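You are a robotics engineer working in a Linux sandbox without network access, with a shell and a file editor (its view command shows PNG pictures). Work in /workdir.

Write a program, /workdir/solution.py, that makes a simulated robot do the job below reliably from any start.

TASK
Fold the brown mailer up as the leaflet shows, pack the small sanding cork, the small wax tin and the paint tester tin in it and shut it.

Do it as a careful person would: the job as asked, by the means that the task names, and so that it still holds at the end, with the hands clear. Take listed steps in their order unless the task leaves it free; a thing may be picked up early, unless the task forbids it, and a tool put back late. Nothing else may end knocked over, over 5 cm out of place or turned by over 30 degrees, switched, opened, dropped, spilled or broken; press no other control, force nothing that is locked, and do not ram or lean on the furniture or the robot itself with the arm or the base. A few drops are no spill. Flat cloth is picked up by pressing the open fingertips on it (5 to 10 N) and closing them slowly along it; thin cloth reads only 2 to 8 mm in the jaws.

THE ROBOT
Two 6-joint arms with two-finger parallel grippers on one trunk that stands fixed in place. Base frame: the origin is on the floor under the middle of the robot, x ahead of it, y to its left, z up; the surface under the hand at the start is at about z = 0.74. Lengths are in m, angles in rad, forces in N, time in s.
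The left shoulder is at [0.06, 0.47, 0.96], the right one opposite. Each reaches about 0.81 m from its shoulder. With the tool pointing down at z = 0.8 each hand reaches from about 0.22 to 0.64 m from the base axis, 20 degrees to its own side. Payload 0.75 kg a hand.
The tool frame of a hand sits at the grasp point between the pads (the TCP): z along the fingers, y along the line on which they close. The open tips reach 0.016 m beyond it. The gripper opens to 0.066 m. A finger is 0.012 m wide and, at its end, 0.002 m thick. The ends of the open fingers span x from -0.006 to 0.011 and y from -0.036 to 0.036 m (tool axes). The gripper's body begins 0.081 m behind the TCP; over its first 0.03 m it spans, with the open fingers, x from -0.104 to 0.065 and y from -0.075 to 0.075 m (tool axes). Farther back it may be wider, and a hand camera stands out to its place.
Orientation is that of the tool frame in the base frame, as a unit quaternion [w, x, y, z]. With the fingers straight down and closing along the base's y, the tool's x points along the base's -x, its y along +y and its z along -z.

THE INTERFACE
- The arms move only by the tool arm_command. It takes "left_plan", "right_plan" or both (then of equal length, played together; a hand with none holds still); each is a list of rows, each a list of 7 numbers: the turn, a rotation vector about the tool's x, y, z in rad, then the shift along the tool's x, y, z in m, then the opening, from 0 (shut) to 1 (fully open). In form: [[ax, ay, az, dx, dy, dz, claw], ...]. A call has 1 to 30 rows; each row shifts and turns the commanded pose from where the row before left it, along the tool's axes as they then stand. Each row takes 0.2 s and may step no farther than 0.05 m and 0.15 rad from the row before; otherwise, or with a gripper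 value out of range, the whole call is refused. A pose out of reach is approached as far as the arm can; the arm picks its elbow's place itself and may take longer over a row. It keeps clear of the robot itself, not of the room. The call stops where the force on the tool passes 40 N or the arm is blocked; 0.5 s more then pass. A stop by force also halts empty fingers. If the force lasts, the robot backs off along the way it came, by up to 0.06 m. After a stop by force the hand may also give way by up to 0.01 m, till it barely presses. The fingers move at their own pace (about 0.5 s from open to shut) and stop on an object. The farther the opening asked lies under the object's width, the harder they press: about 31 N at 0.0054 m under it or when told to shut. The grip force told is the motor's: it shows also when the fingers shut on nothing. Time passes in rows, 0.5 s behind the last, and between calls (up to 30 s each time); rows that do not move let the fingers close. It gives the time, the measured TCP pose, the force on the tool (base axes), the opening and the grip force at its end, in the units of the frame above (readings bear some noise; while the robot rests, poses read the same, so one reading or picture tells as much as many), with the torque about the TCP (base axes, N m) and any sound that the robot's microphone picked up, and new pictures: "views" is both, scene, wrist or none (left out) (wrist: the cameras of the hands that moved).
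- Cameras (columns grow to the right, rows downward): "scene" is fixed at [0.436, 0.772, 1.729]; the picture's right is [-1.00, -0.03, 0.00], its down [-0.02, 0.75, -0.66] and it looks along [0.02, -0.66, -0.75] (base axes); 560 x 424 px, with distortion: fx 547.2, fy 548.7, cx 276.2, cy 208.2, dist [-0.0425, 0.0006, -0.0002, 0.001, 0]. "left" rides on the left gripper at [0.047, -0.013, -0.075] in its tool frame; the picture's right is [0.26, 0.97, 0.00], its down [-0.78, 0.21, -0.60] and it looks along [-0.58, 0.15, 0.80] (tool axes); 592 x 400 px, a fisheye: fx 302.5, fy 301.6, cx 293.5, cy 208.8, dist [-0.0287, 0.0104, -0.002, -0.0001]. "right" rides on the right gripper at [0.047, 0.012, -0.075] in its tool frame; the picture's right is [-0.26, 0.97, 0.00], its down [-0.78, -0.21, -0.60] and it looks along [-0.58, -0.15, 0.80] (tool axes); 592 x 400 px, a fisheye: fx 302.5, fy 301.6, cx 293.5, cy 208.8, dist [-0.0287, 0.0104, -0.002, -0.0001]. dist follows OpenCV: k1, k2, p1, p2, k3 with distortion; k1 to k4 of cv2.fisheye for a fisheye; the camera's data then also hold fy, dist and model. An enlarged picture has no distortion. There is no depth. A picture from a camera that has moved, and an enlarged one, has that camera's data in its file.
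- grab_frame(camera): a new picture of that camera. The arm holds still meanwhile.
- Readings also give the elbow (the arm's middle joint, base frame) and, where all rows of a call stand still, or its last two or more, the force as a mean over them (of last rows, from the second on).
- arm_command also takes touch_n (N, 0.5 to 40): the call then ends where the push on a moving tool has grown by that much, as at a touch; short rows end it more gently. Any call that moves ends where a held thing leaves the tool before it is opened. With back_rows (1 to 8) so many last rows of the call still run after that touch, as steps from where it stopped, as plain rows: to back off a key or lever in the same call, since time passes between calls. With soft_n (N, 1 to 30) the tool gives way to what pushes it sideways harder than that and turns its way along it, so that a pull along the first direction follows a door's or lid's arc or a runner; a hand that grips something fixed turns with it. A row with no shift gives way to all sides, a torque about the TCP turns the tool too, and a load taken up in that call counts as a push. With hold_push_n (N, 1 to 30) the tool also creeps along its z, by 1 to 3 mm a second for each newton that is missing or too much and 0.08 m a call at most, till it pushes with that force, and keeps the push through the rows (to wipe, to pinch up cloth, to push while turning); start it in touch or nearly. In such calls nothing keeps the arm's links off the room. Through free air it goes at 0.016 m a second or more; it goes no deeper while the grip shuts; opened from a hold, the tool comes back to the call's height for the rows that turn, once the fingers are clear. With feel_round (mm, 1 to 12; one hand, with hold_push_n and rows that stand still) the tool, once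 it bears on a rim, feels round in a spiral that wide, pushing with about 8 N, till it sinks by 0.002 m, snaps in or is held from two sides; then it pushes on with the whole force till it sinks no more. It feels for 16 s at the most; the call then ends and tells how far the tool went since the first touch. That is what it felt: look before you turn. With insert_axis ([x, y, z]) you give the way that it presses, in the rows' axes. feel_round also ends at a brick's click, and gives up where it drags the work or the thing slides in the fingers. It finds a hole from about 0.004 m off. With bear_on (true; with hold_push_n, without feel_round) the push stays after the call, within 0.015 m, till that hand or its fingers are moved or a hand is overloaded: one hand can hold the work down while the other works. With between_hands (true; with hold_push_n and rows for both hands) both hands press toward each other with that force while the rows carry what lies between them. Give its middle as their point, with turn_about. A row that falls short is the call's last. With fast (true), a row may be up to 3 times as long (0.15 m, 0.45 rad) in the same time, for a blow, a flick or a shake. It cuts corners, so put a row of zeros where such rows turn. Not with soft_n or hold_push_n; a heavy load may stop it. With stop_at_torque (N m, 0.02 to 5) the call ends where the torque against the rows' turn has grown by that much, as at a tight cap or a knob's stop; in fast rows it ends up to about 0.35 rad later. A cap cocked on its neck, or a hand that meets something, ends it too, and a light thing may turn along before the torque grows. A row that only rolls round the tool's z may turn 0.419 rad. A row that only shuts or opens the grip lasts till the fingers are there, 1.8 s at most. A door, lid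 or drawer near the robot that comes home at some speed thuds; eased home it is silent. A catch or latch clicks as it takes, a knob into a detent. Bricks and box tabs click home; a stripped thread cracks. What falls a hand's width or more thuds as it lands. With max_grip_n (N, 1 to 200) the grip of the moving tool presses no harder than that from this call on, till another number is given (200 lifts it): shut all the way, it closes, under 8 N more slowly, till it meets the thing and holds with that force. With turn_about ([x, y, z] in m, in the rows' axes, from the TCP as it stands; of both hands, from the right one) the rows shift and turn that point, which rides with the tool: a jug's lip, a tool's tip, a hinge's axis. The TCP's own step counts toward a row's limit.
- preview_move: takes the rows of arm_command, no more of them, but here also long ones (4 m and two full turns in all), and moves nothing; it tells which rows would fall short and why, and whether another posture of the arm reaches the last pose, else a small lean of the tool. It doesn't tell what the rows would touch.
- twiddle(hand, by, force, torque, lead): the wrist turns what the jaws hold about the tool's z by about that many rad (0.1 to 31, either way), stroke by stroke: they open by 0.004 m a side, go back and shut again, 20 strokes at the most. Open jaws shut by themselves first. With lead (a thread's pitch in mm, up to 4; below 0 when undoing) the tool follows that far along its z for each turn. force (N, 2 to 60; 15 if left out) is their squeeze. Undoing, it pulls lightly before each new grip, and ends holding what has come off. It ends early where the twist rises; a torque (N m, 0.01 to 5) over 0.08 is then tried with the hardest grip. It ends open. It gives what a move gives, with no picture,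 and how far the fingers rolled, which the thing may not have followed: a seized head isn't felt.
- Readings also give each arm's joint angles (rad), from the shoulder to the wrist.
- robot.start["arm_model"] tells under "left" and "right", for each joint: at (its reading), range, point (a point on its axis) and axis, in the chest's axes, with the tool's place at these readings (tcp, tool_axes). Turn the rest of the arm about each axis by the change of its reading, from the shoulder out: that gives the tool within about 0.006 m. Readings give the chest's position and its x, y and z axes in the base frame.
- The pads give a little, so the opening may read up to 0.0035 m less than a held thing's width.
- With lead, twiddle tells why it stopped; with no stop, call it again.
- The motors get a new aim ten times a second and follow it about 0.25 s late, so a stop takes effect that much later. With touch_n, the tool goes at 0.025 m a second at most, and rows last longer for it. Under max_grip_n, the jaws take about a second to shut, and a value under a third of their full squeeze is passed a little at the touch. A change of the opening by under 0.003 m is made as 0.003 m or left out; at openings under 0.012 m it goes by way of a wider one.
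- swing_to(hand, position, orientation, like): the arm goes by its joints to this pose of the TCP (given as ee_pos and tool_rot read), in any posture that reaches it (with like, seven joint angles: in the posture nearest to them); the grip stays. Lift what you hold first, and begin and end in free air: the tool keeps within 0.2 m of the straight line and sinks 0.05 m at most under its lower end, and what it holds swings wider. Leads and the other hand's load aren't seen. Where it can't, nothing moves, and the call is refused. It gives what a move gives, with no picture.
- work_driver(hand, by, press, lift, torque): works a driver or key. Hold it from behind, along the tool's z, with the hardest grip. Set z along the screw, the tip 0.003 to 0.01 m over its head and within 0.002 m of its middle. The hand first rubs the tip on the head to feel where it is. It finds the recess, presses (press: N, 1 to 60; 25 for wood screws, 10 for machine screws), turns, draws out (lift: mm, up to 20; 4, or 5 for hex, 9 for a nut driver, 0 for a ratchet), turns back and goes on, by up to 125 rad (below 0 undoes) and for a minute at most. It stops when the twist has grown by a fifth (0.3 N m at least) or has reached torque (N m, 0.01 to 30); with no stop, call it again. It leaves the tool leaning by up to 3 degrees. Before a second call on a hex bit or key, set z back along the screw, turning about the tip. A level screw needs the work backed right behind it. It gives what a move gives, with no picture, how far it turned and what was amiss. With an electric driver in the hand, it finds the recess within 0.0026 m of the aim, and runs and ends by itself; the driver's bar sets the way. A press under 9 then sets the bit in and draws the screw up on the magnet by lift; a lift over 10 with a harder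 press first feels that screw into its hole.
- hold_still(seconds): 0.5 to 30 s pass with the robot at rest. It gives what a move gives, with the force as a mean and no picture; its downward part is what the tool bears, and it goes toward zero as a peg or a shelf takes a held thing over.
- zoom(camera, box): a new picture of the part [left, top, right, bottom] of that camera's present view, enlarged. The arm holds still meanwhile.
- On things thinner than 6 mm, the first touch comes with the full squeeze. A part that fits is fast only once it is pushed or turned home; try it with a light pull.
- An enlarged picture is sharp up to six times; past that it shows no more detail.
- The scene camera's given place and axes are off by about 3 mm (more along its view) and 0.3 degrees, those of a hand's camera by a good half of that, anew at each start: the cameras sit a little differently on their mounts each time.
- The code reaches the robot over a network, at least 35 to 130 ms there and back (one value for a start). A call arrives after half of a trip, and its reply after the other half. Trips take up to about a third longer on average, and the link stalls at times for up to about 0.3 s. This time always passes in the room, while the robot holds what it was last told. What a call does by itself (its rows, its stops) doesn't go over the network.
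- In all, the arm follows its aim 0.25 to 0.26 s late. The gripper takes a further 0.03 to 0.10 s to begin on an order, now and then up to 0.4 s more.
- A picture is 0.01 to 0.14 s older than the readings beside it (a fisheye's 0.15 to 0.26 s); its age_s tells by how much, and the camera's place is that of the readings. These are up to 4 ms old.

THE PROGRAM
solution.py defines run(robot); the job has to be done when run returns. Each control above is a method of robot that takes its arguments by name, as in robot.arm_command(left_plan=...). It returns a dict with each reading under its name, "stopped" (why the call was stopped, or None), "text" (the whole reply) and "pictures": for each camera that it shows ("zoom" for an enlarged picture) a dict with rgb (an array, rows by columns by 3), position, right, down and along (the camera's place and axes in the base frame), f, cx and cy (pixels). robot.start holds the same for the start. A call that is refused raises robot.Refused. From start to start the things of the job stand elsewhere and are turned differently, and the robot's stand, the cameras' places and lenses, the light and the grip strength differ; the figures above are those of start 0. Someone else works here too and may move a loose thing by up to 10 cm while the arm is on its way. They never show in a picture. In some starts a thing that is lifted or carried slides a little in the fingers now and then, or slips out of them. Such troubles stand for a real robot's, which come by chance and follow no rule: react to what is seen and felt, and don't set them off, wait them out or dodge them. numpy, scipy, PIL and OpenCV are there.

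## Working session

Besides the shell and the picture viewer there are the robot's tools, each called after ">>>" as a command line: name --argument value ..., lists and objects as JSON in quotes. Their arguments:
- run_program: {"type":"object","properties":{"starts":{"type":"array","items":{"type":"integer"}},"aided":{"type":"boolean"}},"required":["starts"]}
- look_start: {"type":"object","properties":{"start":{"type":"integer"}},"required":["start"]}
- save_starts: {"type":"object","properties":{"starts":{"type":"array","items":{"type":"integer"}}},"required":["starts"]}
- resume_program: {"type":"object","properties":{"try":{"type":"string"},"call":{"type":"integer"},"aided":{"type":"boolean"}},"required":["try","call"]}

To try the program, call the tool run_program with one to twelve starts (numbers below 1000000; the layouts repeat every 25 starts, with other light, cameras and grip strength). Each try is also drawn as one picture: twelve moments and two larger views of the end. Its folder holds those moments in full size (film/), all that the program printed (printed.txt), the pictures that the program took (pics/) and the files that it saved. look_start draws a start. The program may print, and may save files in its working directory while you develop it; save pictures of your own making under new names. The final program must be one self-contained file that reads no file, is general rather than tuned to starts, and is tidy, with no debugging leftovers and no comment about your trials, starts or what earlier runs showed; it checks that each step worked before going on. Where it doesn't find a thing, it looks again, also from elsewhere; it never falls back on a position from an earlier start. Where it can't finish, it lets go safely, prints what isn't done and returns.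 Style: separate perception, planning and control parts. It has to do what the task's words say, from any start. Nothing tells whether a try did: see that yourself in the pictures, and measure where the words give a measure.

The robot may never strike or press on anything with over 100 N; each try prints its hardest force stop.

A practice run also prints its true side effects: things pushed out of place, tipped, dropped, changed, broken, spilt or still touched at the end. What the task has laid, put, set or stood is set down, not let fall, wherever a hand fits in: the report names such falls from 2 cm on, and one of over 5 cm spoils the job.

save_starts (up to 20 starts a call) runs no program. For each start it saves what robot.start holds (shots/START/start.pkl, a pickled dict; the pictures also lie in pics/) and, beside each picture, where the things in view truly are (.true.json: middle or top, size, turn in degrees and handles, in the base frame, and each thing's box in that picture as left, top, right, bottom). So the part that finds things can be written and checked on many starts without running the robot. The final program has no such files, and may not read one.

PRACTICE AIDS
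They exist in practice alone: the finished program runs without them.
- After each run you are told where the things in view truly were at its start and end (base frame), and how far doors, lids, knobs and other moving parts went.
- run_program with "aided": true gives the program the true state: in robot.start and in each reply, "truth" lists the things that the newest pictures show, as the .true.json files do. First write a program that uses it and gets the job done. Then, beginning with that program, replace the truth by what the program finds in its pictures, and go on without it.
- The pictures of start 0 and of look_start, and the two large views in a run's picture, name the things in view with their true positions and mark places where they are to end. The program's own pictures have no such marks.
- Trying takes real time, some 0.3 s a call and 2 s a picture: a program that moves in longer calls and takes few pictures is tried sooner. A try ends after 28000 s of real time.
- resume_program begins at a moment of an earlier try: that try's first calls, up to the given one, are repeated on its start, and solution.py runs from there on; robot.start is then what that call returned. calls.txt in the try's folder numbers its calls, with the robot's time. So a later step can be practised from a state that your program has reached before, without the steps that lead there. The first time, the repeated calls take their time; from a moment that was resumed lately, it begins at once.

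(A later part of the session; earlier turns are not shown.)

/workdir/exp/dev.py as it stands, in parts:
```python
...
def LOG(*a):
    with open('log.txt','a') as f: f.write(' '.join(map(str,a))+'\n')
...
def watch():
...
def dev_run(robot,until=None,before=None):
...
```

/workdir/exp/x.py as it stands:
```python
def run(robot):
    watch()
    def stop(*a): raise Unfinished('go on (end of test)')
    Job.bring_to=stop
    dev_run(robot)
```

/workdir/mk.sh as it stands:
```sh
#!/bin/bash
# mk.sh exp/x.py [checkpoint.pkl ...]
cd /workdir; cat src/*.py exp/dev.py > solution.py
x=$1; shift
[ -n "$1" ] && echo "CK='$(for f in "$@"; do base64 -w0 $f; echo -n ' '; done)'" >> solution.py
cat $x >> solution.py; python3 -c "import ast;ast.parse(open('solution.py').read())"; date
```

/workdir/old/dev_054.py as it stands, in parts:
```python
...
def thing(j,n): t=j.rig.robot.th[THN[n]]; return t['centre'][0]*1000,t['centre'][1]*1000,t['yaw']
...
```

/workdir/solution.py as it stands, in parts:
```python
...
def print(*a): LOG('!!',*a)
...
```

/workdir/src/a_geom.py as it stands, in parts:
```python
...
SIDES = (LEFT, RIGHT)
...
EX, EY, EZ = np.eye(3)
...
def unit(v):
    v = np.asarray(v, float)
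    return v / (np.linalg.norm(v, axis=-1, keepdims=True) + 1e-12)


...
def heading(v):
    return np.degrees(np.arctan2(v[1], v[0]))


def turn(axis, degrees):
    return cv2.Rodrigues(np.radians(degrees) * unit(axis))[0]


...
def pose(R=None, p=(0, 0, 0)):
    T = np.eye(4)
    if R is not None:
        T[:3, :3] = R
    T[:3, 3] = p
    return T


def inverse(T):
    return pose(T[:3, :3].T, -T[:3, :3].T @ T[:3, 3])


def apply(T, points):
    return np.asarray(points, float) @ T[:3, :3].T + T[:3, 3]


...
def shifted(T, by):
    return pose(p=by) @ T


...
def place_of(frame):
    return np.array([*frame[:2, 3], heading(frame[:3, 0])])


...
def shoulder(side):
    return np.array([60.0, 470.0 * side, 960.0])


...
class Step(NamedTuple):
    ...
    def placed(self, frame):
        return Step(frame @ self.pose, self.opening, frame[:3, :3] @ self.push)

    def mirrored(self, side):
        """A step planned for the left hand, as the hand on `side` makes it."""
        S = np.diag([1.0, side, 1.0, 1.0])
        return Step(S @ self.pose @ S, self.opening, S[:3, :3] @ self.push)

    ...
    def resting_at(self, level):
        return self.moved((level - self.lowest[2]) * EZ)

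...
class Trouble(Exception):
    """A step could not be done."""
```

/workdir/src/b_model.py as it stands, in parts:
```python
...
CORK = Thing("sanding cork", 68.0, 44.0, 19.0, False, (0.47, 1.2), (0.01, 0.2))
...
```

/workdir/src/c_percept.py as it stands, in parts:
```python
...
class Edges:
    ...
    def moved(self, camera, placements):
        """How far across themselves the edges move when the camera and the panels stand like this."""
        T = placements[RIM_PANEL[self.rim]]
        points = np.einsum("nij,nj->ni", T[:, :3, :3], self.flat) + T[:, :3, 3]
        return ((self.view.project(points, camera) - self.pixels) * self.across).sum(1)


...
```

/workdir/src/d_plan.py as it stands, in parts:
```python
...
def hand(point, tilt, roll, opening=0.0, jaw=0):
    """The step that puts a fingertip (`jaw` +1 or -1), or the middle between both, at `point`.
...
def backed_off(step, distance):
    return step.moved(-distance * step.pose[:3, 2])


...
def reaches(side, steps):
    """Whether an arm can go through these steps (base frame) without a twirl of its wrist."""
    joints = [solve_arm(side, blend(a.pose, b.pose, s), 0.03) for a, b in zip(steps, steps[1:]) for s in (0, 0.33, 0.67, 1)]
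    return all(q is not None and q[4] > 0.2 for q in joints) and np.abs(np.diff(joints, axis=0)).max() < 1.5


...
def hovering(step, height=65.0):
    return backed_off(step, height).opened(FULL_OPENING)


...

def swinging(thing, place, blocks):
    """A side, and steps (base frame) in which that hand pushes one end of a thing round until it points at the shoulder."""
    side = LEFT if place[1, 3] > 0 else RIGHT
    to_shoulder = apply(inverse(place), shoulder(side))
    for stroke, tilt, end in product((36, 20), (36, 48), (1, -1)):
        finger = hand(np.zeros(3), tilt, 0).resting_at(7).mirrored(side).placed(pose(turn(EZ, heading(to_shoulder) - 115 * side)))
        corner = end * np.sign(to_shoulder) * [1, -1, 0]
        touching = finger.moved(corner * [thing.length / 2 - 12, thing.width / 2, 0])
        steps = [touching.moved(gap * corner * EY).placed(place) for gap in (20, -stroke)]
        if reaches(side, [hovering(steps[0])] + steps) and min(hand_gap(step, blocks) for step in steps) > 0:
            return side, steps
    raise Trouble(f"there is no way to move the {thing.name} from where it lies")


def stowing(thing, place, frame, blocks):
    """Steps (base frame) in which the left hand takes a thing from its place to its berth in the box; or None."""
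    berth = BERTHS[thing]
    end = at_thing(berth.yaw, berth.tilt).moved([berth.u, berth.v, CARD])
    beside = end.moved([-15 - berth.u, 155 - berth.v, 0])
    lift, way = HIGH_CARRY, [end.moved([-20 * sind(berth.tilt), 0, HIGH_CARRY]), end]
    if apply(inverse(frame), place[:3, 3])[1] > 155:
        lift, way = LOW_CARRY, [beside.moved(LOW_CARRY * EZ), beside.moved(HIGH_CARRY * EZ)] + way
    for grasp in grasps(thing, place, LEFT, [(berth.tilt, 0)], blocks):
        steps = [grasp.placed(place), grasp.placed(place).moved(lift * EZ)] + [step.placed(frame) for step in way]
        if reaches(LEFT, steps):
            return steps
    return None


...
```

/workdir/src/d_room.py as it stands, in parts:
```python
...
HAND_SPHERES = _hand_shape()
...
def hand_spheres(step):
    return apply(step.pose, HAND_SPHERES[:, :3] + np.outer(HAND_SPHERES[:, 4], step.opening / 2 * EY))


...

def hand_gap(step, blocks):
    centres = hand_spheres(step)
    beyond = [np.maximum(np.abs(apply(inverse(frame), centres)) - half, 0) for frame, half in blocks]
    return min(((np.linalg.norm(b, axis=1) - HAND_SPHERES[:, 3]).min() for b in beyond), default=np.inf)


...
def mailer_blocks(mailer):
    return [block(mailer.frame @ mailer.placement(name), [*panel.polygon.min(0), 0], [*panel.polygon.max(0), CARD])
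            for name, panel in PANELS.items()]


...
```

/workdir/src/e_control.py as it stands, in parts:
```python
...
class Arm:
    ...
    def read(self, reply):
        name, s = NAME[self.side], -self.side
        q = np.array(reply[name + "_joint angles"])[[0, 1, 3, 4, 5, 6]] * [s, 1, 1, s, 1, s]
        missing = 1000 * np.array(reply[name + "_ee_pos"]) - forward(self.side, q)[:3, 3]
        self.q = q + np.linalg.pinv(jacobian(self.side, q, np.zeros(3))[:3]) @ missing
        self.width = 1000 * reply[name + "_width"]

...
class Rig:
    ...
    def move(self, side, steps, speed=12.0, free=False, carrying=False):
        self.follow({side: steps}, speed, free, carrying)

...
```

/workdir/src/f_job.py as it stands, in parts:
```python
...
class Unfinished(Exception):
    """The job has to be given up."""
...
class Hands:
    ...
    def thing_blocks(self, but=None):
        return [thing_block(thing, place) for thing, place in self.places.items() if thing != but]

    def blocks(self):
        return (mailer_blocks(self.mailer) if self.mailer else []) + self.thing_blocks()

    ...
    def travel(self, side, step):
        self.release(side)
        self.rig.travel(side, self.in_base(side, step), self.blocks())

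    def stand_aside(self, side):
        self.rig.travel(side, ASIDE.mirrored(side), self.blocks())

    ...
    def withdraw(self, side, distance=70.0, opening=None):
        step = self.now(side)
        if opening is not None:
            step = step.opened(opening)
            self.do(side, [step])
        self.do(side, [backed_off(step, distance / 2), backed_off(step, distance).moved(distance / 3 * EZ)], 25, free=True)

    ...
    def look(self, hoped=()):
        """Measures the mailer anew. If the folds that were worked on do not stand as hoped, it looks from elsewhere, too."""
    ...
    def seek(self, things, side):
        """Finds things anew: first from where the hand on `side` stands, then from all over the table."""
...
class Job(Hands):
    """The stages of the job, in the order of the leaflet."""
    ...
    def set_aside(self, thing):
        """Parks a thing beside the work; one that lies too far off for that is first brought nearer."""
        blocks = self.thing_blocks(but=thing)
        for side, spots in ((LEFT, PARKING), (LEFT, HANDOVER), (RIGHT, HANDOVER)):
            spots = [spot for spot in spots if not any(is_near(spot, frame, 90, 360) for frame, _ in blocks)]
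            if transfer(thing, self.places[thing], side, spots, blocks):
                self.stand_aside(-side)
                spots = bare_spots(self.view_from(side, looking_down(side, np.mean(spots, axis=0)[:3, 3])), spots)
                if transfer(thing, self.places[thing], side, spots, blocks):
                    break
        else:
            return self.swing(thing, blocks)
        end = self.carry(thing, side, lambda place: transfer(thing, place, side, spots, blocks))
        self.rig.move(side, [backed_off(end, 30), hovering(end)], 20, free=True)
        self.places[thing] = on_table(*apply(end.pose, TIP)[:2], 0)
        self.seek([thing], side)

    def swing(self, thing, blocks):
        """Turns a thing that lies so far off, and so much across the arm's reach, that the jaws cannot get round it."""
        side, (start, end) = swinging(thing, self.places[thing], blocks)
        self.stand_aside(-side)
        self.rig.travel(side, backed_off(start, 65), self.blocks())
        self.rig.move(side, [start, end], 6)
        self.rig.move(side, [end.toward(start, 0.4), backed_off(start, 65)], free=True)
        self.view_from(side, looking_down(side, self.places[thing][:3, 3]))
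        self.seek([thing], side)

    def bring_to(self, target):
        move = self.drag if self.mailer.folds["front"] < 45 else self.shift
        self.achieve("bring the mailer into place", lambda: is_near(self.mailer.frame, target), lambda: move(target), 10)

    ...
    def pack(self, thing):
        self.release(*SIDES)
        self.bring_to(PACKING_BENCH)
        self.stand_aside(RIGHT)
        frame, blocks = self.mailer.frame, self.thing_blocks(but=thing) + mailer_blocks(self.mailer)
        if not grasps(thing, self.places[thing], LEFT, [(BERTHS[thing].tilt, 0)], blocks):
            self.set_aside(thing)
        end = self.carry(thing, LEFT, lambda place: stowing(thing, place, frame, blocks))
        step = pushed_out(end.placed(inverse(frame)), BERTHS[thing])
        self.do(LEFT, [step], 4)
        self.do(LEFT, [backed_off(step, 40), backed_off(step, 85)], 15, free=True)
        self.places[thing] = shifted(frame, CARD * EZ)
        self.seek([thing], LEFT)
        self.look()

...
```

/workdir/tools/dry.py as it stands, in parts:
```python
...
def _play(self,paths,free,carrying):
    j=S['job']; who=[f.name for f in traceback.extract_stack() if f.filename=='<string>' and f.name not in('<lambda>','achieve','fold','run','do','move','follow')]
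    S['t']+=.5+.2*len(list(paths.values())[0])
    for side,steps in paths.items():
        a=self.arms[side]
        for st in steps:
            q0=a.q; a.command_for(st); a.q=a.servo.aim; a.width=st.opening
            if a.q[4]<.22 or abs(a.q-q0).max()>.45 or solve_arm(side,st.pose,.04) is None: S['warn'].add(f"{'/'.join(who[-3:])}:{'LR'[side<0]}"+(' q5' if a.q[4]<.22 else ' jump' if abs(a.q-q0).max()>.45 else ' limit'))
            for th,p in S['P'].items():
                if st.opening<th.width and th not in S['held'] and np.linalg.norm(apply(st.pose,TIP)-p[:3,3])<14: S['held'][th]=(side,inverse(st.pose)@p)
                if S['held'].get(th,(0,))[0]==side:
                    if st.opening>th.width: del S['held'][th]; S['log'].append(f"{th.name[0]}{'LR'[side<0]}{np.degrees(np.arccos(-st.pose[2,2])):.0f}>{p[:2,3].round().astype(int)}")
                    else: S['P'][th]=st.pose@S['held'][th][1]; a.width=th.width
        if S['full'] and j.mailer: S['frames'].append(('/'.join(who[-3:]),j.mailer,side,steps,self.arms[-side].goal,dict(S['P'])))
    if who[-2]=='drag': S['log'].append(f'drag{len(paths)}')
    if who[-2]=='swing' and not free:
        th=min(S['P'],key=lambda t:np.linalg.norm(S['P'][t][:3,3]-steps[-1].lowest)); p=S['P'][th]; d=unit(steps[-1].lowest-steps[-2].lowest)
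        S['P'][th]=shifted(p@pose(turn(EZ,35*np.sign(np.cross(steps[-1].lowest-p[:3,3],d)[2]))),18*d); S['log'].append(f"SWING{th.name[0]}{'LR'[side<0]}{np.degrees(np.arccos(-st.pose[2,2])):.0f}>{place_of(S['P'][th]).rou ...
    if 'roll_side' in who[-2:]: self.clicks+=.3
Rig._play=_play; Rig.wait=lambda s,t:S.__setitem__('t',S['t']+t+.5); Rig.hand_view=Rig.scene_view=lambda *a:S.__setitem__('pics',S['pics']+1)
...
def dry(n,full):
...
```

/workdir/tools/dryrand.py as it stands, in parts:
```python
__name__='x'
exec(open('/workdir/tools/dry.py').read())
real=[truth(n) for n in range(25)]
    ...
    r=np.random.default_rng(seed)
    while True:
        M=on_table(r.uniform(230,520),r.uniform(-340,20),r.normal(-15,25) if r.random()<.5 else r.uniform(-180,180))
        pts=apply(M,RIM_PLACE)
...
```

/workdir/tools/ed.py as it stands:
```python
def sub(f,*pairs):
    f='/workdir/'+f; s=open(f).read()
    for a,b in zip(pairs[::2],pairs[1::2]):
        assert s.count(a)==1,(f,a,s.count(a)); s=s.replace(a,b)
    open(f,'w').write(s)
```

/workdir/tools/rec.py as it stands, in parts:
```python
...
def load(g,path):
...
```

```bash
cd /workdir && python3 - <<'EOF'
exec(open('/workdir/tools/ed.py').read())
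s=open('/workdir/src/d_plan.py').read()
a=s.index('def swinging('); b=s.index('def stowing(')
s=s[:a]+'''def remoteness(point):
    return min(np.linalg.norm((shoulder(side) - point)[:2]) for side in SIDES)


def raking(thing, place, blocks):
    """A side, steps (base frame) in which that hand's fingertips push a far thing nearer, and where it gets to."""
    foot = place[:3, 3]
    ways = [length * turn(EZ, angle) @ EX for length in (35, 70, 110) for angle in range(90, 271, 10)]
    ways = [way for way in ways if 450 < remoteness(foot + way) < remoteness(foot) - 15
            and spheres_gap(np.linspace(foot + 30 * unit(way), foot + way, 5), thing.radius, blocks) > 0]
    for way, tilt, side in product(sorted(ways, key=lambda way: remoteness(foot + way)), (30, 40, 48), SIDES):
        behind = foot - (thing.radius + 10) * unit(way)
        bearing = pose(turn(EZ, heading(shoulder(side) - foot) - 115 * side), behind)
        start = hand(np.zeros(3), tilt, 0).resting_at(7).mirrored(side).placed(bearing)
        steps = [start.moved(s * (way + 15 * unit(way))) for s in np.linspace(0, 1, 5)]
        if reaches(side, [hovering(start), *steps, hovering(steps[-1])]) and min(hand_gap(s, blocks) for s in steps) > 2:
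            return side, steps, shifted(place, way)
    raise Trouble(f"there is no way to move the {thing.name} from where it lies")


'''+s[b:]
open('/workdir/src/d_plan.py','w').write(s)
sub('src/d_room.py','''def hand_gap(step, blocks):
    centres = hand_spheres(step)
    beyond = [np.maximum(np.abs(apply(inverse(frame), centres)) - half, 0) for frame, half in blocks]
    return min(((np.linalg.norm(b, axis=1) - HAND_SPHERES[:, 3]).min() for b in beyond), default=np.inf)
''','''def spheres_gap(centres, radii, blocks):
    beyond = [np.maximum(np.abs(apply(inverse(frame), centres)) - half, 0) for frame, half in blocks]
    return min(((np.linalg.norm(b, axis=1) - radii).min() for b in beyond), default=np.inf)


def hand_gap(step, blocks):
    return spheres_gap(hand_spheres(step), HAND_SPHERES[:, 3], blocks)
''')
s=open('/workdir/src/f_job.py').read()
a=s.index('    def swing('); b=s.index('    def bring_to(')
s=s[:a]+'''    def rake(self, thing):
        """Pushes a thing nearer that lies so far off that the jaws cannot get round it."""
        side, steps, place = raking(thing, self.places[thing], self.blocks(but=thing))
        self.stand_aside(-side)
        self.rig.travel(side, backed_off(steps[0], 65).moved(20 * EZ), self.blocks())
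        self.rig.move(side, steps, 7)
        self.places[thing] = place
        self.rig.move(side, [steps[-2]])
        self.withdraw(side)
        self.look()
        self.seek([thing], side)

'''+s[b:]
open('/workdir/src/f_job.py','w').write(s)
sub('src/f_job.py',"self.swing(thing, blocks)","self.rake(thing)",
'''    def blocks(self):
        return (mailer_blocks(self.mailer) if self.mailer else []) + self.thing_blocks()''','''    def blocks(self, but=None):
        return (mailer_blocks(self.mailer) if self.mailer else []) + self.thing_blocks(but)''',
"self.thing_blocks(but=thing) + mailer_blocks(self.mailer)","self.blocks(but=thing)")
s=open('/workdir/tools/dry.py').read()
a=s.index("    if who[-2]=='swing'"); b=s.index("    if 'roll_side'")
s=s[:a]+'''    if who[-2]=='rake' and len(steps)>8:
        th=min(S['P'],key=lambda t:np.linalg.norm(S['P'][t][:3,3]-steps[12].lowest)); p=S['P'][th]; d=unit(steps[-1].lowest-steps[-2].lowest)
        S['P'][th]=pose(p[:3,:3],[*(steps[-1].lowest+35*d)[:2],740]); S['log'].append(f"RAKE{th.name[0]}{'LR'[side<0]}{np.degrees(np.arccos(-st.pose[2,2])):.0f}>{place_of(S['P'][th]).round().astype(int)}")
'''+s[b:]
open('/workdir/tools/dry.py','w').write(s)
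sub('tools/dryrand.py',"""        while True:
            p=""","""        for _ in range(2000):
            p=""")
EOF
(timeout 400 python3 tools/dryrand.py 1000 1070 > /tmp/r1.txt & timeout 400 python3 tools/dryrand.py 1070 1140 > /tmp/r2.txt; wait); grep -c seed /tmp/r?.txt; cat /tmp/r1.txt /tmp/r2.txt | uniq | grep "FAIL\|CRASH\|While\|RAKE" | sed 's/pics.*cpu//' | cut -c1-230
```

```text
/tmp/r1.txt:70
/tmp/r2.txt:70
seed 1001 [ 408 -334   15] [[561, -79, 140], [414, 25, -154], [410, 330, -40]] 1 t304 2 [13, 13] pL0>[330 400] wL0>[330 500] RAKEsR40>[ 464 -137  140] sR39>[ 497 -144] sR0>[320  20] sL0>[410 450] drag2 drag2 bring_to/drag/_play:L 
seed 1003 [ 284 -248  -25] [[590, 53, -139], [470, 118, 119], [315, 326, 76]] 3 t249 2 [13, 13] pL0>[330 400] wL0>[330 500] RAKEsL48>[ 569  164 -139] sL47>[558 149] sL15>[410 450] drag2 set_aside/rake/_play:L limit
seed 1007 [401 -18  19] [[614, -130, -61], [479, 301, -148], [340, 274, 29]] 7 t257 1 [11, 13] wL0>[330 400] pL0>[330 500] RAKEsR40>[ 557 -228  -61] sR38>[ 565 -210] sR0>[320  20] sL0>[410 450] drag2
seed 1009 [ 246 -222  -17] [[615, -103, 92], [374, 1, 47], [553, 100, -86]] 9 t284 2 [13, 13] pL15>[330 400] wL0>[330 500] RAKEsR48>[ 558 -201   92] sR47>[ 563 -191] sR0>[320  20] sL0>[410 450] drag2 set_aside/rake/_play:R limit v
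seed 1023 [328 -14  89] [[636, -97, 143], [506, 69, -68], [612, 210, 27]] 23 t317 2 [13, 13] pL15>[330 400] wL15>[330 500] RAKEsR48>[580 -55 143] sR47>[ 592 -127] sR48>[420 145] sL0>[410 450] drag2 drag2 make_room/set_aside/_play:
seed 1032 [ 485 -256   77] [[584, 96, -127], [483, 293, -33], [589, 262, -102]] 7 t270 2 [12, 13] wL0>[330 400] pL0>[330 500] RAKEsL40>[ 498  170 -127] sL38>[523 167] sL0>[410 450] drag2 drag2 lift_off/withdraw/_play:R q5
seed 1034 [ 475 -289   -8] [[633, -101, -8], [482, 202, -97], [405, 53, -11]] 9 t289 3 [12, 13] wL0>[330 400] pL0>[330 500] RAKEsR48>[547 -34  -8] sR47>[ 567 -113] sR15>[320  20] sL0>[410 450] drag1 drag2 views_from/travel/_play:L
seed 1048 [ 441 -297 -101] [[615, -81, -94], [358, 238, 43], [569, 297, 109]] 23 t330 3 [13, 13] pL0>[330 400] wL0>[330 500] RAKEsR48>[519 -29 -94] sR47>[ 546 -101] sR15>[320  20] sL0>[410 450] drag1 drag2 drag2
seed 1050 [ 375 -233 -149] [[576, -62, -46], [576, 100, -33], [309, 309, 58]] 0 t368 3 [13, 13] pL0>[330 400] wL15>[330 500] RAKEsR48>[ 504 -149  -46] sR47>[ 520 -147] sR0>[320  20] sL0>[410 450] drag2 drag2 drag2 drag2
seed 1056 [ 497 -296  -61] [[626, -91, 100], [445, -129, 132], [445, 146, -144]] 6 t300 3 [12, 13] pL0>[330 400] RAKEsR48>[540 -24 100] sR47>[ 561 -104] sR30>[320  20] sL0>[330 500] wL42>[410 450] drag1 drag2 bring_to/drag/_play:L
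seed 1058 [ 243 -283   -5] [[608, -27, 135], [347, 146, 93], [502, 177, 62]] 8 t248 2 [13, 13] pL0>[330 400] wL0>[330 500] RAKEsR48>[572  30 135] sR46>[575 -56] sL42>[410 450] drag1
seed 1067 [ 384 -208   53] [[615, 63, -125], [349, 20, 54], [445, 286, -77]] While trying to set the sanding cork aside: there is no way to move the sanding cork from where it lies.
While trying to set the sanding cork aside: there is no way to move the sanding cork from where it lies.
FAIL Unfinished('could not set the sanding cork aside')
seed 1085 [ 477 -175    4] [[621, 128, 64], [328, -98, -178], [541, 339, 125]] 10 t246 1 [13, 13] pL0>[330 400] RAKEsL48>[524 186  64] sL47>[548 197] sL0>[330 500] wL15>[410 450] drag2 bring_to/drag/_play:L limit drag/press/_play:
seed 1088 [ 395 -326  -64] [[577, -55, -90], [488, 294, 28], [557, 180, -25]] 13 t304 2 [13, 13] wL0>[330 400] pL0>[330 500] RAKEsR48>[ 521 -153  -90] sR47>[ 529 -145] sR0>[320  20] sL0>[410 450] drag1 drag2 set_aside/rake/_play:R
seed 1104 [ 372 -326  -42] [[616, -72, -34], [275, 320, -151], [310, -102, -57]] 4 t279 3 [13, 13] wL0>[330 400] RAKEsR48>[531  -5 -34] sR47>[553 -85] sL48>[330 500] pL15>[410 450] drag1 drag2
seed 1111 [ 479 -104   -2] [[626, 175, 59], [340, 155, 23], [318, 315, -30]] 11 t235 1 [12, 13] pL0>[330 400] RAKEsL40>[528 233  59] sL39>[555 236] sL0>[330 500] wL0>[410 450] drag2
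seed 1114 [459 -83 -31] [[627, 174, -118], [352, 81, 163], [393, 167, -69]] 14 t267 2 [12, 13] RAKEsL40>[ 530  232 -118] sL38>[557 234] sL0>[330 400] pL0>[330 500] wL0>[410 450] drag2 drag2 bring_to/drag/_play:L limit drag/press/_
seed 1118 [340 -30 -12] [[633, 142, -131], [492, 292, -57], [603, 227, 22]] 18 t231 1 [10, 13] wL0>[330 400] pL0>[330 500] RAKEsL48>[ 547  216 -131] sL47>[565 217] sL0>[410 450] drag2 set_aside/carry/_play:L limit set_aside/rake/_
seed 1132 [329 -92 -32] [[585, 76, 64], [426, 211, -39], [562, 325, 160]] 7 t247 1 [13, 13] pL0>[330 400] wL0>[330 500] RAKEsL48>[500 149  64] sL47>[522 154] sL0>[410 450] drag2 press/approach/_play:R q5 travel/travel/_play:R q5
seed 1133 [353  20  34] [[606, -63, 122], [376, 330, 38], [627, 150, 43]] 8 t280 2 [10, 13] wL0>[330 400] pL30>[330 500] RAKEsR48>[ 604 -176  122] sR46>[ 582 -159] RAKEsR30>[ 484 -218  122] sR27>[ 519 -213] sR0>[320  20] sL0>[410 
seed 1134 [ 382 -216  -32] [[617, 42, -155], [363, 222, -142], [409, 105, 20]] While trying to set the sanding cork aside: there is no way to move the sanding cork from where it lies.
While trying to set the sanding cork aside: there is no way to move the sanding cork from where it lies.
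FAIL Unfinished('could not set the sanding cork aside')
<string>:31: RuntimeWarning: invalid value encountered in arccos
<string>:31: RuntimeWarning: invalid value encountered in arccos
```

```bash
cd /workdir && cat > exp/x2.py <<'EOF'
def run(robot):
    watch()
    def mr(self):
        try:
            side,steps,p=raking(CORK,self.places[CORK],self.blocks(CORK))
            LOG('# rake',place_of(self.places[CORK]),side,np.degrees(np.arccos(-steps[0].pose[2,2])).round(),place_of(p))
            self.rake(CORK)
        except Trouble as t: LOG('!!',t)
        LOG('  ->',place_of(self.places[CORK]))
        self.set_aside(CORK)
        raise Unfinished('go on (end of test)')
    Job.make_room=mr
    dev_run(robot)
EOF
./mk.sh exp/x2.py
```

```text
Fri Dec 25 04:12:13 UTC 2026
```

>>> run_program --starts '[448,463,464,462]' --aided true

```text
start 448: the program ran to its end; ended at 134 s after 88 calls; force stops 0; side effects: none; picture: runs/085_start448/film.png
truly, at the start (base frame, m): brown mailer middle [0.448, -0.099, 0.742], turned 132.0 degrees; small sanding cork middle [0.575, 0.098, 0.749], turned -85.0 degrees; brown mailer inside top [0.445, -0.102, 0.743], turned 132.0 degrees; small wax tin middle [0.301, 0.217, 0.75], turned -56.0 degrees; paint tester tin middle [0.389, 0.148, 0.753], turned 45.0 degrees; brown mailer lid middle [0.326, -0.209, 0.742], turned to 0.0 degrees (shut 90.0, open 0.0); brown mailer right lid wing middle [0.26, -0.136, 0.742], turned to -0.0 degrees (shut 90.0, open 0.0); brown mailer back wall middle [0.386, -0.155, 0.742], turned to -0.0 degrees (shut 90.0, open 0.0); brown mailer right back ear middle [0.315, -0.073, 0.742], turned to -0.0 degrees (shut 90.0, open 0.0); brown mailer tuck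 flap middle [0.268, -0.26, 0.741], turned to 0.0 degrees (shut 90.0, open 0.0); brown mailer right outer wall middle [0.37, -0.012, 0.742], turned to -0.0 degrees (shut 90.0, open 0.0); brown mailer left lid wing middle [0.39, -0.283, 0.742], turned to -0.0 degrees (shut 90.0, open 0.0); brown mailer left back ear middle [0.46, -0.235, 0.742], turned to -0.0 degrees (shut 90.0, open 0.0); brown mailer right wall top middle [0.349, 0.012, 0.742], turned to -0.0 degrees (shut 90.0, open 0.0); brown mailer right inner wall middle [0.328, 0.036, 0.742], turned to -0.0 degrees (shut 90.0, open 0.0); brown mailer left outer wall middle [0.527, -0.187, 0.742], turned to -0.0 degrees (shut 90.0, open 0.0)
truly, at the end (base frame, m): brown mailer middle [0.448, -0.099, 0.742], turned 132.0 degrees; small sanding cork middle [0.332, 0.4, 0.749], turned -30.0 degrees; brown mailer inside top [0.445, -0.102, 0.743], turned 132.0 degrees; small wax tin middle [0.301, 0.217, 0.75], turned -56.0 degrees; paint tester tin middle [0.389, 0.148, 0.753], turned 45.0 degrees; brown mailer left lid wing middle [0.39, -0.283, 0.742], turned to -0.0 degrees (shut 90.0, open 0.0); gilt ornament middle [0.555, 0.455, 0.746], turned 0.0 degrees; brown mailer tuck flap middle [0.268, -0.26, 0.741], turned to 0.0 degrees (shut 90.0, open 0.0); white china knob middle [0.522, 0.539, 0.752], turned -90.0 degrees; brown mailer lid middle [0.326, -0.209, 0.742], turned to 0.0 degrees (shut 90.0, open 0.0); brown mailer left back ear middle [0.46, -0.235, 0.742], turned to -0.0 degrees (shut 90.0, open 0.0); brown mailer back wall middle [0.386, -0.155, 0.742], turned to -0.0 degrees (shut 90.0, open 0.0); white china knob middle [0.58, 0.539, 0.752], turned -90.0 degrees; brown mailer right lid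 wing middle [0.26, -0.136, 0.742], turned to -0.0 degrees (shut 90.0, open 0.0); brown mailer left outer wall middle [0.527, -0.187, 0.742], turned to -0.0 degrees (shut 90.0, open 0.0); brown mailer left wall top middle [0.548, -0.211, 0.742], turned to -0.0 degrees (shut 90.0, open 0.0)
truly, parts that move: brown mailer lid turns from 90 (shut) to 0 (open) degrees: 0 at the start, 0 to 0 on the way, 0 at the end; brown mailer right lid wing turns from 90 (shut) to 0 (open) degrees: -0 at the start, -0 to -0 on the way, -0 at the end; brown mailer back wall turns from 90 (shut) to 0 (open) degrees: -0 at the start, -0 to -0 on the way, -0 at the end; brown mailer right back ear turns from 90 (shut) to 0 (open) degrees: -0 at the start, -0 to -0 on the way, -0 at the end; brown mailer tuck flap turns from 90 (shut) to 0 (open) degrees: 0 at the start, 0 to 0 on the way, 0 at the end; brown mailer right outer wall turns from 90 (shut) to 0 (open) degrees: -0 at the start, -0 to -0 on the way, -0 at the end; brown mailer left lid wing turns from 90 (shut) to 0 (open) degrees: -0 at the start, -0 to -0 on the way, -0 at the end; brown mailer left back ear turns from 90 (shut) to 0 (open) degrees: -0 at the start, -0 to -0 on the way, -0 at the end

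start 463: the program ran to its end; ended at 159 s after 97 calls; force stops 0; side effects: none; picture: runs/085_start463/film.png
truly, at the start (base frame, m): brown mailer middle [0.339, -0.198, 0.741], turned -111.0 degrees; small sanding cork middle [0.589, -0.052, 0.749], turned 103.0 degrees; brown mailer inside top [0.343, -0.199, 0.743], turned -111.0 degrees; small wax tin middle [0.517, 0.192, 0.75], turned 44.0 degrees; paint tester tin middle [0.311, 0.108, 0.753], turned 125.0 degrees; brown mailer back wall middle [0.417, -0.228, 0.741], turned to -0.0 degrees (shut 90.0, open 0.0); brown mailer right outer wall middle [0.297, -0.308, 0.741], turned to -0.0 degrees (shut 90.0, open 0.0); brown mailer right back ear middle [0.376, -0.329, 0.741], turned to 0.0 degrees (shut 90.0, open 0.0); brown mailer front wall middle [0.262, -0.168, 0.741], turned to 0.0 degrees (shut 90.0, open 0.0); brown mailer right wall top middle [0.285, -0.338, 0.741], turned to 0.0 degrees (shut 90.0, open 0.0); brown mailer right front ear middle [0.224, -0.27, 0.741], turned to -0.0 degrees (shut 90.0, open 0.0); brown mailer left inner wall middle [0.404, -0.028, 0.741], turned to 0.0 degrees (shut 90.0, open 0.0); brown mailer lid middle [0.493, -0.257, 0.741], turned to -0.0 degrees (shut 90.0, open 0.0); brown mailer left outer wall middle [0.381, -0.088, 0.741], turned to -0.0 degrees (shut 90.0, open 0.0); brown mailer left back ear middle [0.454, -0.126, 0.741], turned to 0.0 degrees (shut 90.0, open 0.0); brown mailer right inner wall middle [0.274, -0.368, 0.741], turned to 0.0 degrees (shut 90.0, open 0.0)
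truly, at the end (base frame, m): brown mailer middle [0.339, -0.198, 0.741], turned -111.0 degrees; small sanding cork middle [0.346, 0.025, 0.749], turned 130.0 degrees; brown mailer inside top [0.343, -0.199, 0.743], turned -111.0 degrees; small wax tin middle [0.517, 0.192, 0.75], turned 44.0 degrees; paint tester tin middle [0.311, 0.108, 0.753], turned 125.0 degrees; brown mailer left front ear middle [0.302, -0.067, 0.741], turned to -0.0 degrees (shut 90.0, open 0.0); brown mailer left inner wall middle [0.404, -0.028, 0.741], turned to 0.0 degrees (shut 90.0, open 0.0); brown mailer left wall top middle [0.393, -0.058, 0.741], turned to 0.0 degrees (shut 90.0, open 0.0); brown mailer left outer wall middle [0.381, -0.088, 0.741], turned to -0.0 degrees (shut 90.0, open 0.0); brown mailer front wall middle [0.262, -0.168, 0.741], turned to 0.0 degrees (shut 90.0, open 0.0); brown mailer left back ear middle [0.454, -0.126, 0.741], turned to 0.0 degrees (shut 90.0, open 0.0); brown mailer back wall middle [0.417, -0.228, 0.741], turned to -0.0 degrees (shut 90.0, open 0.0); brown mailer left lid wing middle [0.529, -0.166, 0.741], turned to 0.0 degrees (shut 90.0, open 0.0); brown mailer right front ear middle [0.224, -0.27, 0.741], turned to -0.0 degrees (shut 90.0, open 0.0); gilt ornament middle [0.555, 0.405, 0.746], turned 0.0 degrees; white china knob middle [0.522, 0.489, 0.752], turned -90.0 degrees
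truly, parts that move: brown mailer back wall turns from 90 (shut) to 0 (open) degrees: -0 at the start, -0 to -0 on the way, -0 at the end; brown mailer right outer wall turns from 90 (shut) to 0 (open) degrees: -0 at the start, -0 to -0 on the way, -0 at the end; brown mailer right back ear turns from 90 (shut) to 0 (open) degrees: 0 at the start, 0 to 0 on the way, 0 at the end; brown mailer front wall turns from 90 (shut) to 0 (open) degrees: 0 at the start, 0 to 0 on the way, 0 at the end; brown mailer right wall top turns from 90 (shut) to 0 (open) degrees: 0 at the start, 0 to 0 on the way, 0 at the end; brown mailer right front ear turns from 90 (shut) to 0 (open) degrees: -0 at the start, -0 to -0 on the way, -0 at the end; brown mailer left inner wall turns from 90 (shut) to 0 (open) degrees: 0 at the start, 0 to 0 on the way, 0 at the end; brown mailer lid turns from 90 (shut) to 0 (open) degrees: -0 at the start, -0 to -0 on the way, -0 at the end

start 464: the program ran to its end; ended at 147 s after 92 calls; force stops 0; side effects: none; picture: runs/085_start464/film.png
truly, at the start (base frame, m): brown mailer middle [0.382, -0.235, 0.741], turned -105.0 degrees; small sanding cork middle [0.576, -0.106, 0.749], turned 88.0 degrees; brown mailer inside top [0.386, -0.236, 0.743], turned -105.0 degrees; small wax tin middle [0.484, 0.21, 0.75], turned 5.0 degrees; paint tester tin middle [0.519, 0.034, 0.753], turned -17.0 degrees; brown mailer right back ear middle [0.432, -0.361, 0.741], turned to 0.0 degrees (shut 90.0, open 0.0); brown mailer right outer wall middle [0.351, -0.348, 0.741], turned to -0.0 degrees (shut 90.0, open 0.0); brown mailer right wall top middle [0.342, -0.379, 0.741], turned to 0.0 degrees (shut 90.0, open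 0.0); brown mailer back wall middle [0.462, -0.257, 0.741], turned to -0.0 degrees (shut 90.0, open 0.0); brown mailer right inner wall middle [0.334, -0.41, 0.741], turned to 0.0 degrees (shut 90.0, open 0.0); brown mailer left inner wall middle [0.43, -0.06, 0.741], turned to 0.0 degrees (shut 90.0, open 0.0); brown mailer right front ear middle [0.275, -0.318, 0.741], turned to -0.0 degrees (shut 90.0, open 0.0); brown mailer right lid wing middle [0.515, -0.373, 0.741], turned to 0.0 degrees (shut 90.0, open 0.0); brown mailer left wall top middle [0.422, -0.09, 0.741], turned to 0.0 degrees (shut 90.0, open 0.0); brown mailer left front ear middle [0.332, -0.108, 0.741], turned to -0.0 degrees (shut 90.0, open 0.0); brown mailer front wall middle [0.302, -0.213, 0.741], turned to 0.0 degrees (shut 90.0, open 0.0)
truly, at the end (base frame, m): brown mailer middle [0.382, -0.235, 0.741], turned -105.0 degrees; small sanding cork middle [0.322, 0.02, 0.749], turned 130.0 degrees; brown mailer inside top [0.386, -0.236, 0.743], turned -105.0 degrees; small wax tin middle [0.484, 0.21, 0.75], turned 5.0 degrees; paint tester tin middle [0.519, 0.034, 0.753], turned -17.0 degrees; brown mailer left front ear middle [0.332, -0.108, 0.741], turned to -0.0 degrees (shut 90.0, open 0.0); brown mailer left inner wall middle [0.43, -0.06, 0.741], turned to 0.0 degrees (shut 90.0, open 0.0); brown mailer left wall top middle [0.422, -0.09, 0.741], turned to 0.0 degrees (shut 90.0, open 0.0); brown mailer left outer wall middle [0.413, -0.121, 0.741], turned to -0.0 degrees (shut 90.0, open 0.0); brown mailer front wall middle [0.302, -0.213, 0.741], turned to 0.0 degrees (shut 90.0, open 0.0); brown mailer left back ear middle [0.489, -0.152, 0.741], turned to 0.0 degrees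 (shut 90.0, open 0.0); white china knob middle [0.572, 0.439, 0.752], turned -90.0 degrees; brown mailer back wall middle [0.462, -0.257, 0.741], turned to -0.0 degrees (shut 90.0, open 0.0); gilt ornament middle [0.605, 0.355, 0.746], turned 0.0 degrees; brown mailer left lid wing middle [0.567, -0.184, 0.741], turned to 0.0 degrees (shut 90.0, open 0.0); brown mailer right front ear middle [0.275, -0.318, 0.741], turned to -0.0 degrees (shut 90.0, open 0.0)
truly, parts that move: brown mailer right back ear turns from 90 (shut) to 0 (open) degrees: 0 at the start, 0 to 0 on the way, 0 at the end; brown mailer right outer wall turns from 90 (shut) to 0 (open) degrees: -0 at the start, -0 to -0 on the way, -0 at the end; brown mailer right wall top turns from 90 (shut) to 0 (open) degrees: 0 at the start, 0 to 0 on the way, 0 at the end; brown mailer back wall turns from 90 (shut) to 0 (open) degrees: -0 at the start, -0 to -0 on the way, -0 at the end; brown mailer right inner wall turns from 90 (shut) to 0 (open) degrees: 0 at the start, 0 to 0 on the way, 0 at the end; brown mailer left inner wall turns from 90 (shut) to 0 (open) degrees: 0 at the start, 0 to 0 on the way, 0 at the end; brown mailer right front ear turns from 90 (shut) to 0 (open) degrees: -0 at the start, -0 to -0 on the way, -0 at the end; brown mailer right lid wing turns from 90 (shut) to 0 (open) degrees: 0 at the start, 0 to 0 on the way, 0 at the end

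start 462: the program ran to its end; ended at 162 s after 93 calls; force stops 0; side effects: none; picture: runs/085_start462/film.png
truly, at the start (base frame, m): brown mailer middle [0.306, -0.081, 0.741], turned -89.0 degrees; small sanding cork middle [0.571, 0.225, 0.749], turned 0.0 degrees; brown mailer inside top [0.31, -0.08, 0.743], turned -89.0 degrees; small wax tin middle [0.425, 0.131, 0.75], turned -33.0 degrees; paint tester tin middle [0.31, 0.177, 0.753], turned 143.0 degrees; brown mailer back wall middle [0.389, -0.079, 0.741], turned to -0.0 degrees (shut 90.0, open 0.0); brown mailer right back ear middle [0.39, -0.187, 0.741], turned to 0.0 degrees (shut 90.0, open 0.0); brown mailer right outer wall middle [0.309, -0.198, 0.741], turned to -0.0 degrees (shut 90.0, open 0.0); brown mailer front wall middle [0.223, -0.082, 0.741], turned to 0.0 degrees (shut 90.0, open 0.0); brown mailer lid middle [0.471, -0.077, 0.741], turned to -0.0 degrees (shut 90.0, open 0.0); brown mailer left back ear middle [0.385, 0.03, 0.741], turned to 0.0 degrees (shut 90.0, open 0.0); brown mailer left outer wall middle [0.304, 0.037, 0.741], turned to -0.0 degrees (shut 90.0, open 0.0); brown mailer right wall top middle [0.309, -0.23, 0.741], turned to 0.0 degrees (shut 90.0, open 0.0); brown mailer right front ear middle [0.227, -0.191, 0.741], turned to -0.0 degrees (shut 90.0, open 0.0); brown mailer right lid wing middle [0.473, -0.175, 0.741], turned to 0.0 degrees (shut 90.0, open 0.0); brown mailer left wall top middle [0.303, 0.069, 0.741], turned to 0.0 degrees (shut 90.0, open 0.0)
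truly, at the end (base frame, m): brown mailer middle [0.306, -0.081, 0.741], turned -89.0 degrees; small sanding cork middle [0.33, 0.399, 0.749], turned -30.0 degrees; brown mailer inside top [0.31, -0.08, 0.743], turned -89.0 degrees; small wax tin middle [0.425, 0.131, 0.75], turned -33.0 degrees; paint tester tin middle [0.31, 0.177, 0.753], turned 143.0 degrees; gilt ornament middle [0.505, 0.505, 0.746], turned 0.0 degrees; brown mailer right inner wall middle [0.31, -0.262, 0.741], turned to 0.0 degrees (shut 90.0, open 0.0); brown mailer right wall top middle [0.309, -0.23, 0.741], turned to 0.0 degrees (shut 90.0, open 0.0); brown mailer right outer wall middle [0.309, -0.198, 0.741], turned to -0.0 degrees (shut 90.0, open 0.0); brown mailer right back ear middle [0.39, -0.187, 0.741], turned to 0.0 degrees (shut 90.0, open 0.0); brown mailer right front ear middle [0.227, -0.191, 0.741], turned to -0.0 degrees (shut 90.0, open 0.0); brown mailer right lid wing middle [0.473, -0.175, 0.741], turned to 0.0 degrees (shut 90.0, open 0.0); brown mailer left inner wall middle [0.302, 0.101, 0.741], turned to 0.0 degrees (shut 90.0, open 0.0); brown mailer left wall top middle [0.303, 0.069, 0.741], turned to 0.0 degrees (shut 90.0, open 0.0); brown mailer back wall middle [0.389, -0.079, 0.741], turned to -0.0 degrees (shut 90.0, open 0.0); short divider middle [0.595, 0.615, 0.781], turned -90.0 degrees
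truly, parts that move: brown mailer back wall turns from 90 (shut) to 0 (open) degrees: -0 at the start, -0 to -0 on the way, -0 at the end; brown mailer right back ear turns from 90 (shut) to 0 (open) degrees: 0 at the start, 0 to 0 on the way, 0 at the end; brown mailer right outer wall turns from 90 (shut) to 0 (open) degrees: -0 at the start, -0 to -0 on the way, -0 at the end; brown mailer front wall turns from 90 (shut) to 0 (open) degrees: 0 at the start, 0 to 0 on the way, 0 at the end; brown mailer lid turns from 90 (shut) to 0 (open) degrees: -0 at the start, -0 to -0 on the way, -0 at the end; brown mailer left back ear turns from 90 (shut) to 0 (open) degrees: 0 at the start, 0 to 0 on the way, 0 at the end; brown mailer left outer wall turns from 90 (shut) to 0 (open) degrees: -0 at the start, -0 to -0 on the way, -0 at the end; brown mailer right wall top turns from 90 (shut) to 0 (open) degrees: 0 at the start, 0 to 0 on the way, 0 at the end
```

```bash
cd /workdir; for s in 448 463 464 462; do echo == $s; grep -A14 "# rake\|!!" runs/085_start$s/log.txt | grep -v "^  File\|^    raise\|Trace\|~~\|^^\|getattr" | cut -c1-150 | head -24; done
```

```text
== 448
# rake [571.2  99.6   4. ] 1 40.0 [486.9 170.3   4. ]
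    57 l [-215 -139   11] m [-1  7  9] f [ 0 -1 -2] w0  
    seen sanding cork [500. 170. 749.] -81.0 0 in box 
  -> [496.4 169.6  10. ]
# 68 set_aside sanding cork | t 100 real 179  
    seen sanding cork [500. 170. 749.] -81.0 0 in box 
    seen sanding cork [500. 170. 749.] -81.0 0 in box 
    seen sanding cork [332. 400. 749.] -30.0 0 in box 
<run_path>.Unfinished: could not go on (end of test)
== 463
# rake [585.6 -54.4  12. ] -1 48.0 [516.7 -42.2  12. ]
    ? 75 sanding cork False [ 719. -189.   98.] [543. -23.  24.]
    seen sanding cork [543. -23. 749.] 114.0 0 in box 
  -> [542.4 -29.6  24. ]
# 78 set_aside sanding cork | t 134 real 221  
    seen sanding cork [543. -23. 749.] 114.0 0 in box 
    seen sanding cork [543. -23. 749.] 114.0 0 in box 
    seen sanding cork [346.  25. 749.] 130.0 0 in box 
<run_path>.Unfinished: could not go on (end of test)
== 464
# rake [ 573.2 -100.4   -2. ] -1 30.0 [540.3 -88.4  -2. ]
    62 r [ 149 -177   10] m [8 3 4] f [ 1 -3 -4] w0  
    seen sanding cork [539. -90. 749.] 80.0 0 in box 
  -> [536.4 -90.4 170. ]
# 73 set_aside sanding cork | t 123 real 199  
    seen sanding cork [539. -90. 749.] 80.0 0 in box 
    seen sanding cork [539. -90. 749.] 80.0 0 in box 
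    seen sanding cork [322.  20. 749.] 130.0 0 in box 
<run_path>.Unfinished: could not go on (end of test)
== 462
# rake [565.6 224.4  90. ] 1 30.0 [470.3 279.4  90. ]
    60 l [203 338  10] m [ 2 -3  3] f [ 2 -1 -4] w0  
    ? 71 sanding cork False None [470. 273. -90.]
    seen sanding cork [470. 273. 749.] 0.0 0 in box 
  -> [468.  272.4  90. ]
# 74 set_aside sanding cork | t 137 real 218  
    seen sanding cork [470. 273. 749.] 0.0 0 in box 
    seen sanding cork [470. 273. 749.] 0.0 0 in box 
    seen sanding cork [330. 399. 749.] -30.0 0 in box 
```

```bash
cd /workdir; cat src/*.py > solution.py; python3 - <<'EOF'
import json
for n in range(25):
    T={}
    for c in ('left','right','scene'):
        for t in json.load(open(f'/workdir/shots/{n}/pics/000_{c}.true.json'))['things']:
            if 'mailer' in t['name'] or t['name'] in ('small sanding cork','small wax tin','paint tester tin'): continue
            p=t.get('centre',t.get('top')); T[t['name'][:14],round(p[0]*1000),round(p[1]*1000)]=1
    seen=set(); o=[]
    for k in sorted(T):
        if k[0] not in seen: o.append(k); seen.add(k[0])
    print(n,*[f'{a} {b},{c};' for a,b,c in o][:6])
EOF
grep -n "def bare_spots" -A22 src/c_percept.py
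```

```text
0
1
2
3
4
5
6
7
8
9
10
11
12
13
14
15
16 gilt ornament 555,505;
17
18
19
20
21
22
23
24
469:def bare_spots(view, spots):
470-    """Those of the spots round which nothing is seen to lie on the table."""
471-    around = table_grid((-48, -48), (49, 49), 4.0, -TABLE_Z)
472-    bare = []
473-    for spot in spots:
474-        points = apply(spot, around)
475-        pixels = view.project(points)
476-        slope = np.hypot(*np.gradient(np.log(sample(view.colours[..., 2], pixels) + 30)))
477-        seen = view.shows(pixels, 12) & ~view.behind_robot(points) & (np.linalg.norm(around, axis=-1) < 50)
478-        if np.sum((slope > 0.2) & (cv2.erode(seen.astype(np.uint8), np.ones((5, 5))) > 0)) < 8:
479-            bare.append(spot)
480-    return bare
481-
482-
```

```bash
cd /workdir && python3 - <<'EOF'
import glob,pickle,re,json
import numpy as np
L={}
for d in sorted(glob.glob('runs/0[5-8]*_start*')):
    n=int(d.split('start')[1])%25
    if n in L: continue
    fs=sorted(glob.glob(d+'/rec_*_bare.pkl'))
    if not fs: continue
    try: th=pickle.load(open(fs[-1],'rb'))['th']
    except Exception as e: continue
    o={k:(np.array(t.get('centre',t.get('top')))[:2]*1000).round().astype(int).tolist() for k,t in th.items() if 'mailer' not in t['name'] and t['name'] not in ('small sanding cork','small wax tin','paint tester tin')}
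    if o: L[n]=o
for n in sorted(L): print(n,{k:v for k,v in sorted(L[n].items(),key=lambda kv:np.hypot(kv[1][0]-330,kv[1][1]-450))[:4]})
EOF
```

```text
0 {'gilt ornament': [605, 405], 'white china knob': [630, 489]}
1 {'gilt ornament': [555, 505], 'white china knob': [580, 589]}
2 {'gilt ornament': [505, 505], 'white china knob': [530, 589], 'short divider': [595, 615], 'leaflet': [784, 23]}
3 {'gilt ornament': [555, 455], 'white china knob': [580, 539], 'short divider': [645, 565]}
4 {'gilt ornament': [605, 355], 'white china knob': [630, 439]}
5 {'gilt ornament': [555, 405], 'white china knob': [580, 489], 'short divider': [645, 515]}
6 {'gilt ornament': [555, 455], 'white china knob': [580, 539]}
7 {'gilt ornament': [505, 405], 'white china knob': [530, 489], 'short divider': [595, 515]}
8 {'gilt ornament': [505, 455], 'white china knob': [530, 539], 'short divider': [635, 565], 'slotted block': [635, 565]}
9 {'gilt ornament': [505, 355], 'white china knob': [530, 439], 'short divider': [595, 465]}
10 {'gilt ornament': [555, 455], 'white china knob': [580, 539], 'short divider': [645, 565]}
11 {'gilt ornament': [555, 355], 'white china knob': [580, 439], 'short divider': [645, 465]}
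12 {'gilt ornament': [505, 505], 'white china knob': [530, 589], 'short divider': [635, 615], 'slotted block': [635, 615]}
13 {'gilt ornament': [555, 405], 'white china knob': [580, 489], 'leaflet': [783, -93]}
14 {'gilt ornament': [605, 355], 'white china knob': [630, 439], 'leaflet': [814, -106]}
15 {'gilt ornament': [505, 505], 'white china knob': [530, 589], 'short divider': [635, 615], 'slotted block': [635, 615]}
16 {'gilt ornament': [555, 505], 'white china knob': [580, 589], 'short divider': [685, 615]}
17 {'gilt ornament': [555, 455], 'white china knob': [580, 539], 'short divider': [645, 565]}
18 {'gilt ornament': [505, 405], 'white china knob': [530, 489], 'short divider': [595, 515], 'leaflet': [724, -17]}
19 {'gilt ornament': [555, 555], 'white china knob': [580, 639], 'short divider': [645, 665]}
20 {'gilt ornament': [505, 405], 'white china knob': [530, 489], 'short divider': [595, 515]}
21 {'gilt ornament': [555, 455], 'white china knob': [580, 539]}
22 {'gilt ornament': [555, 555], 'white china knob': [580, 639], 'short divider': [645, 665]}
23 {'gilt ornament': [555, 455], 'white china knob': [580, 539]}
24 {'gilt ornament': [555, 455], 'white china knob': [580, 539], 'short divider': [645, 565]}
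```

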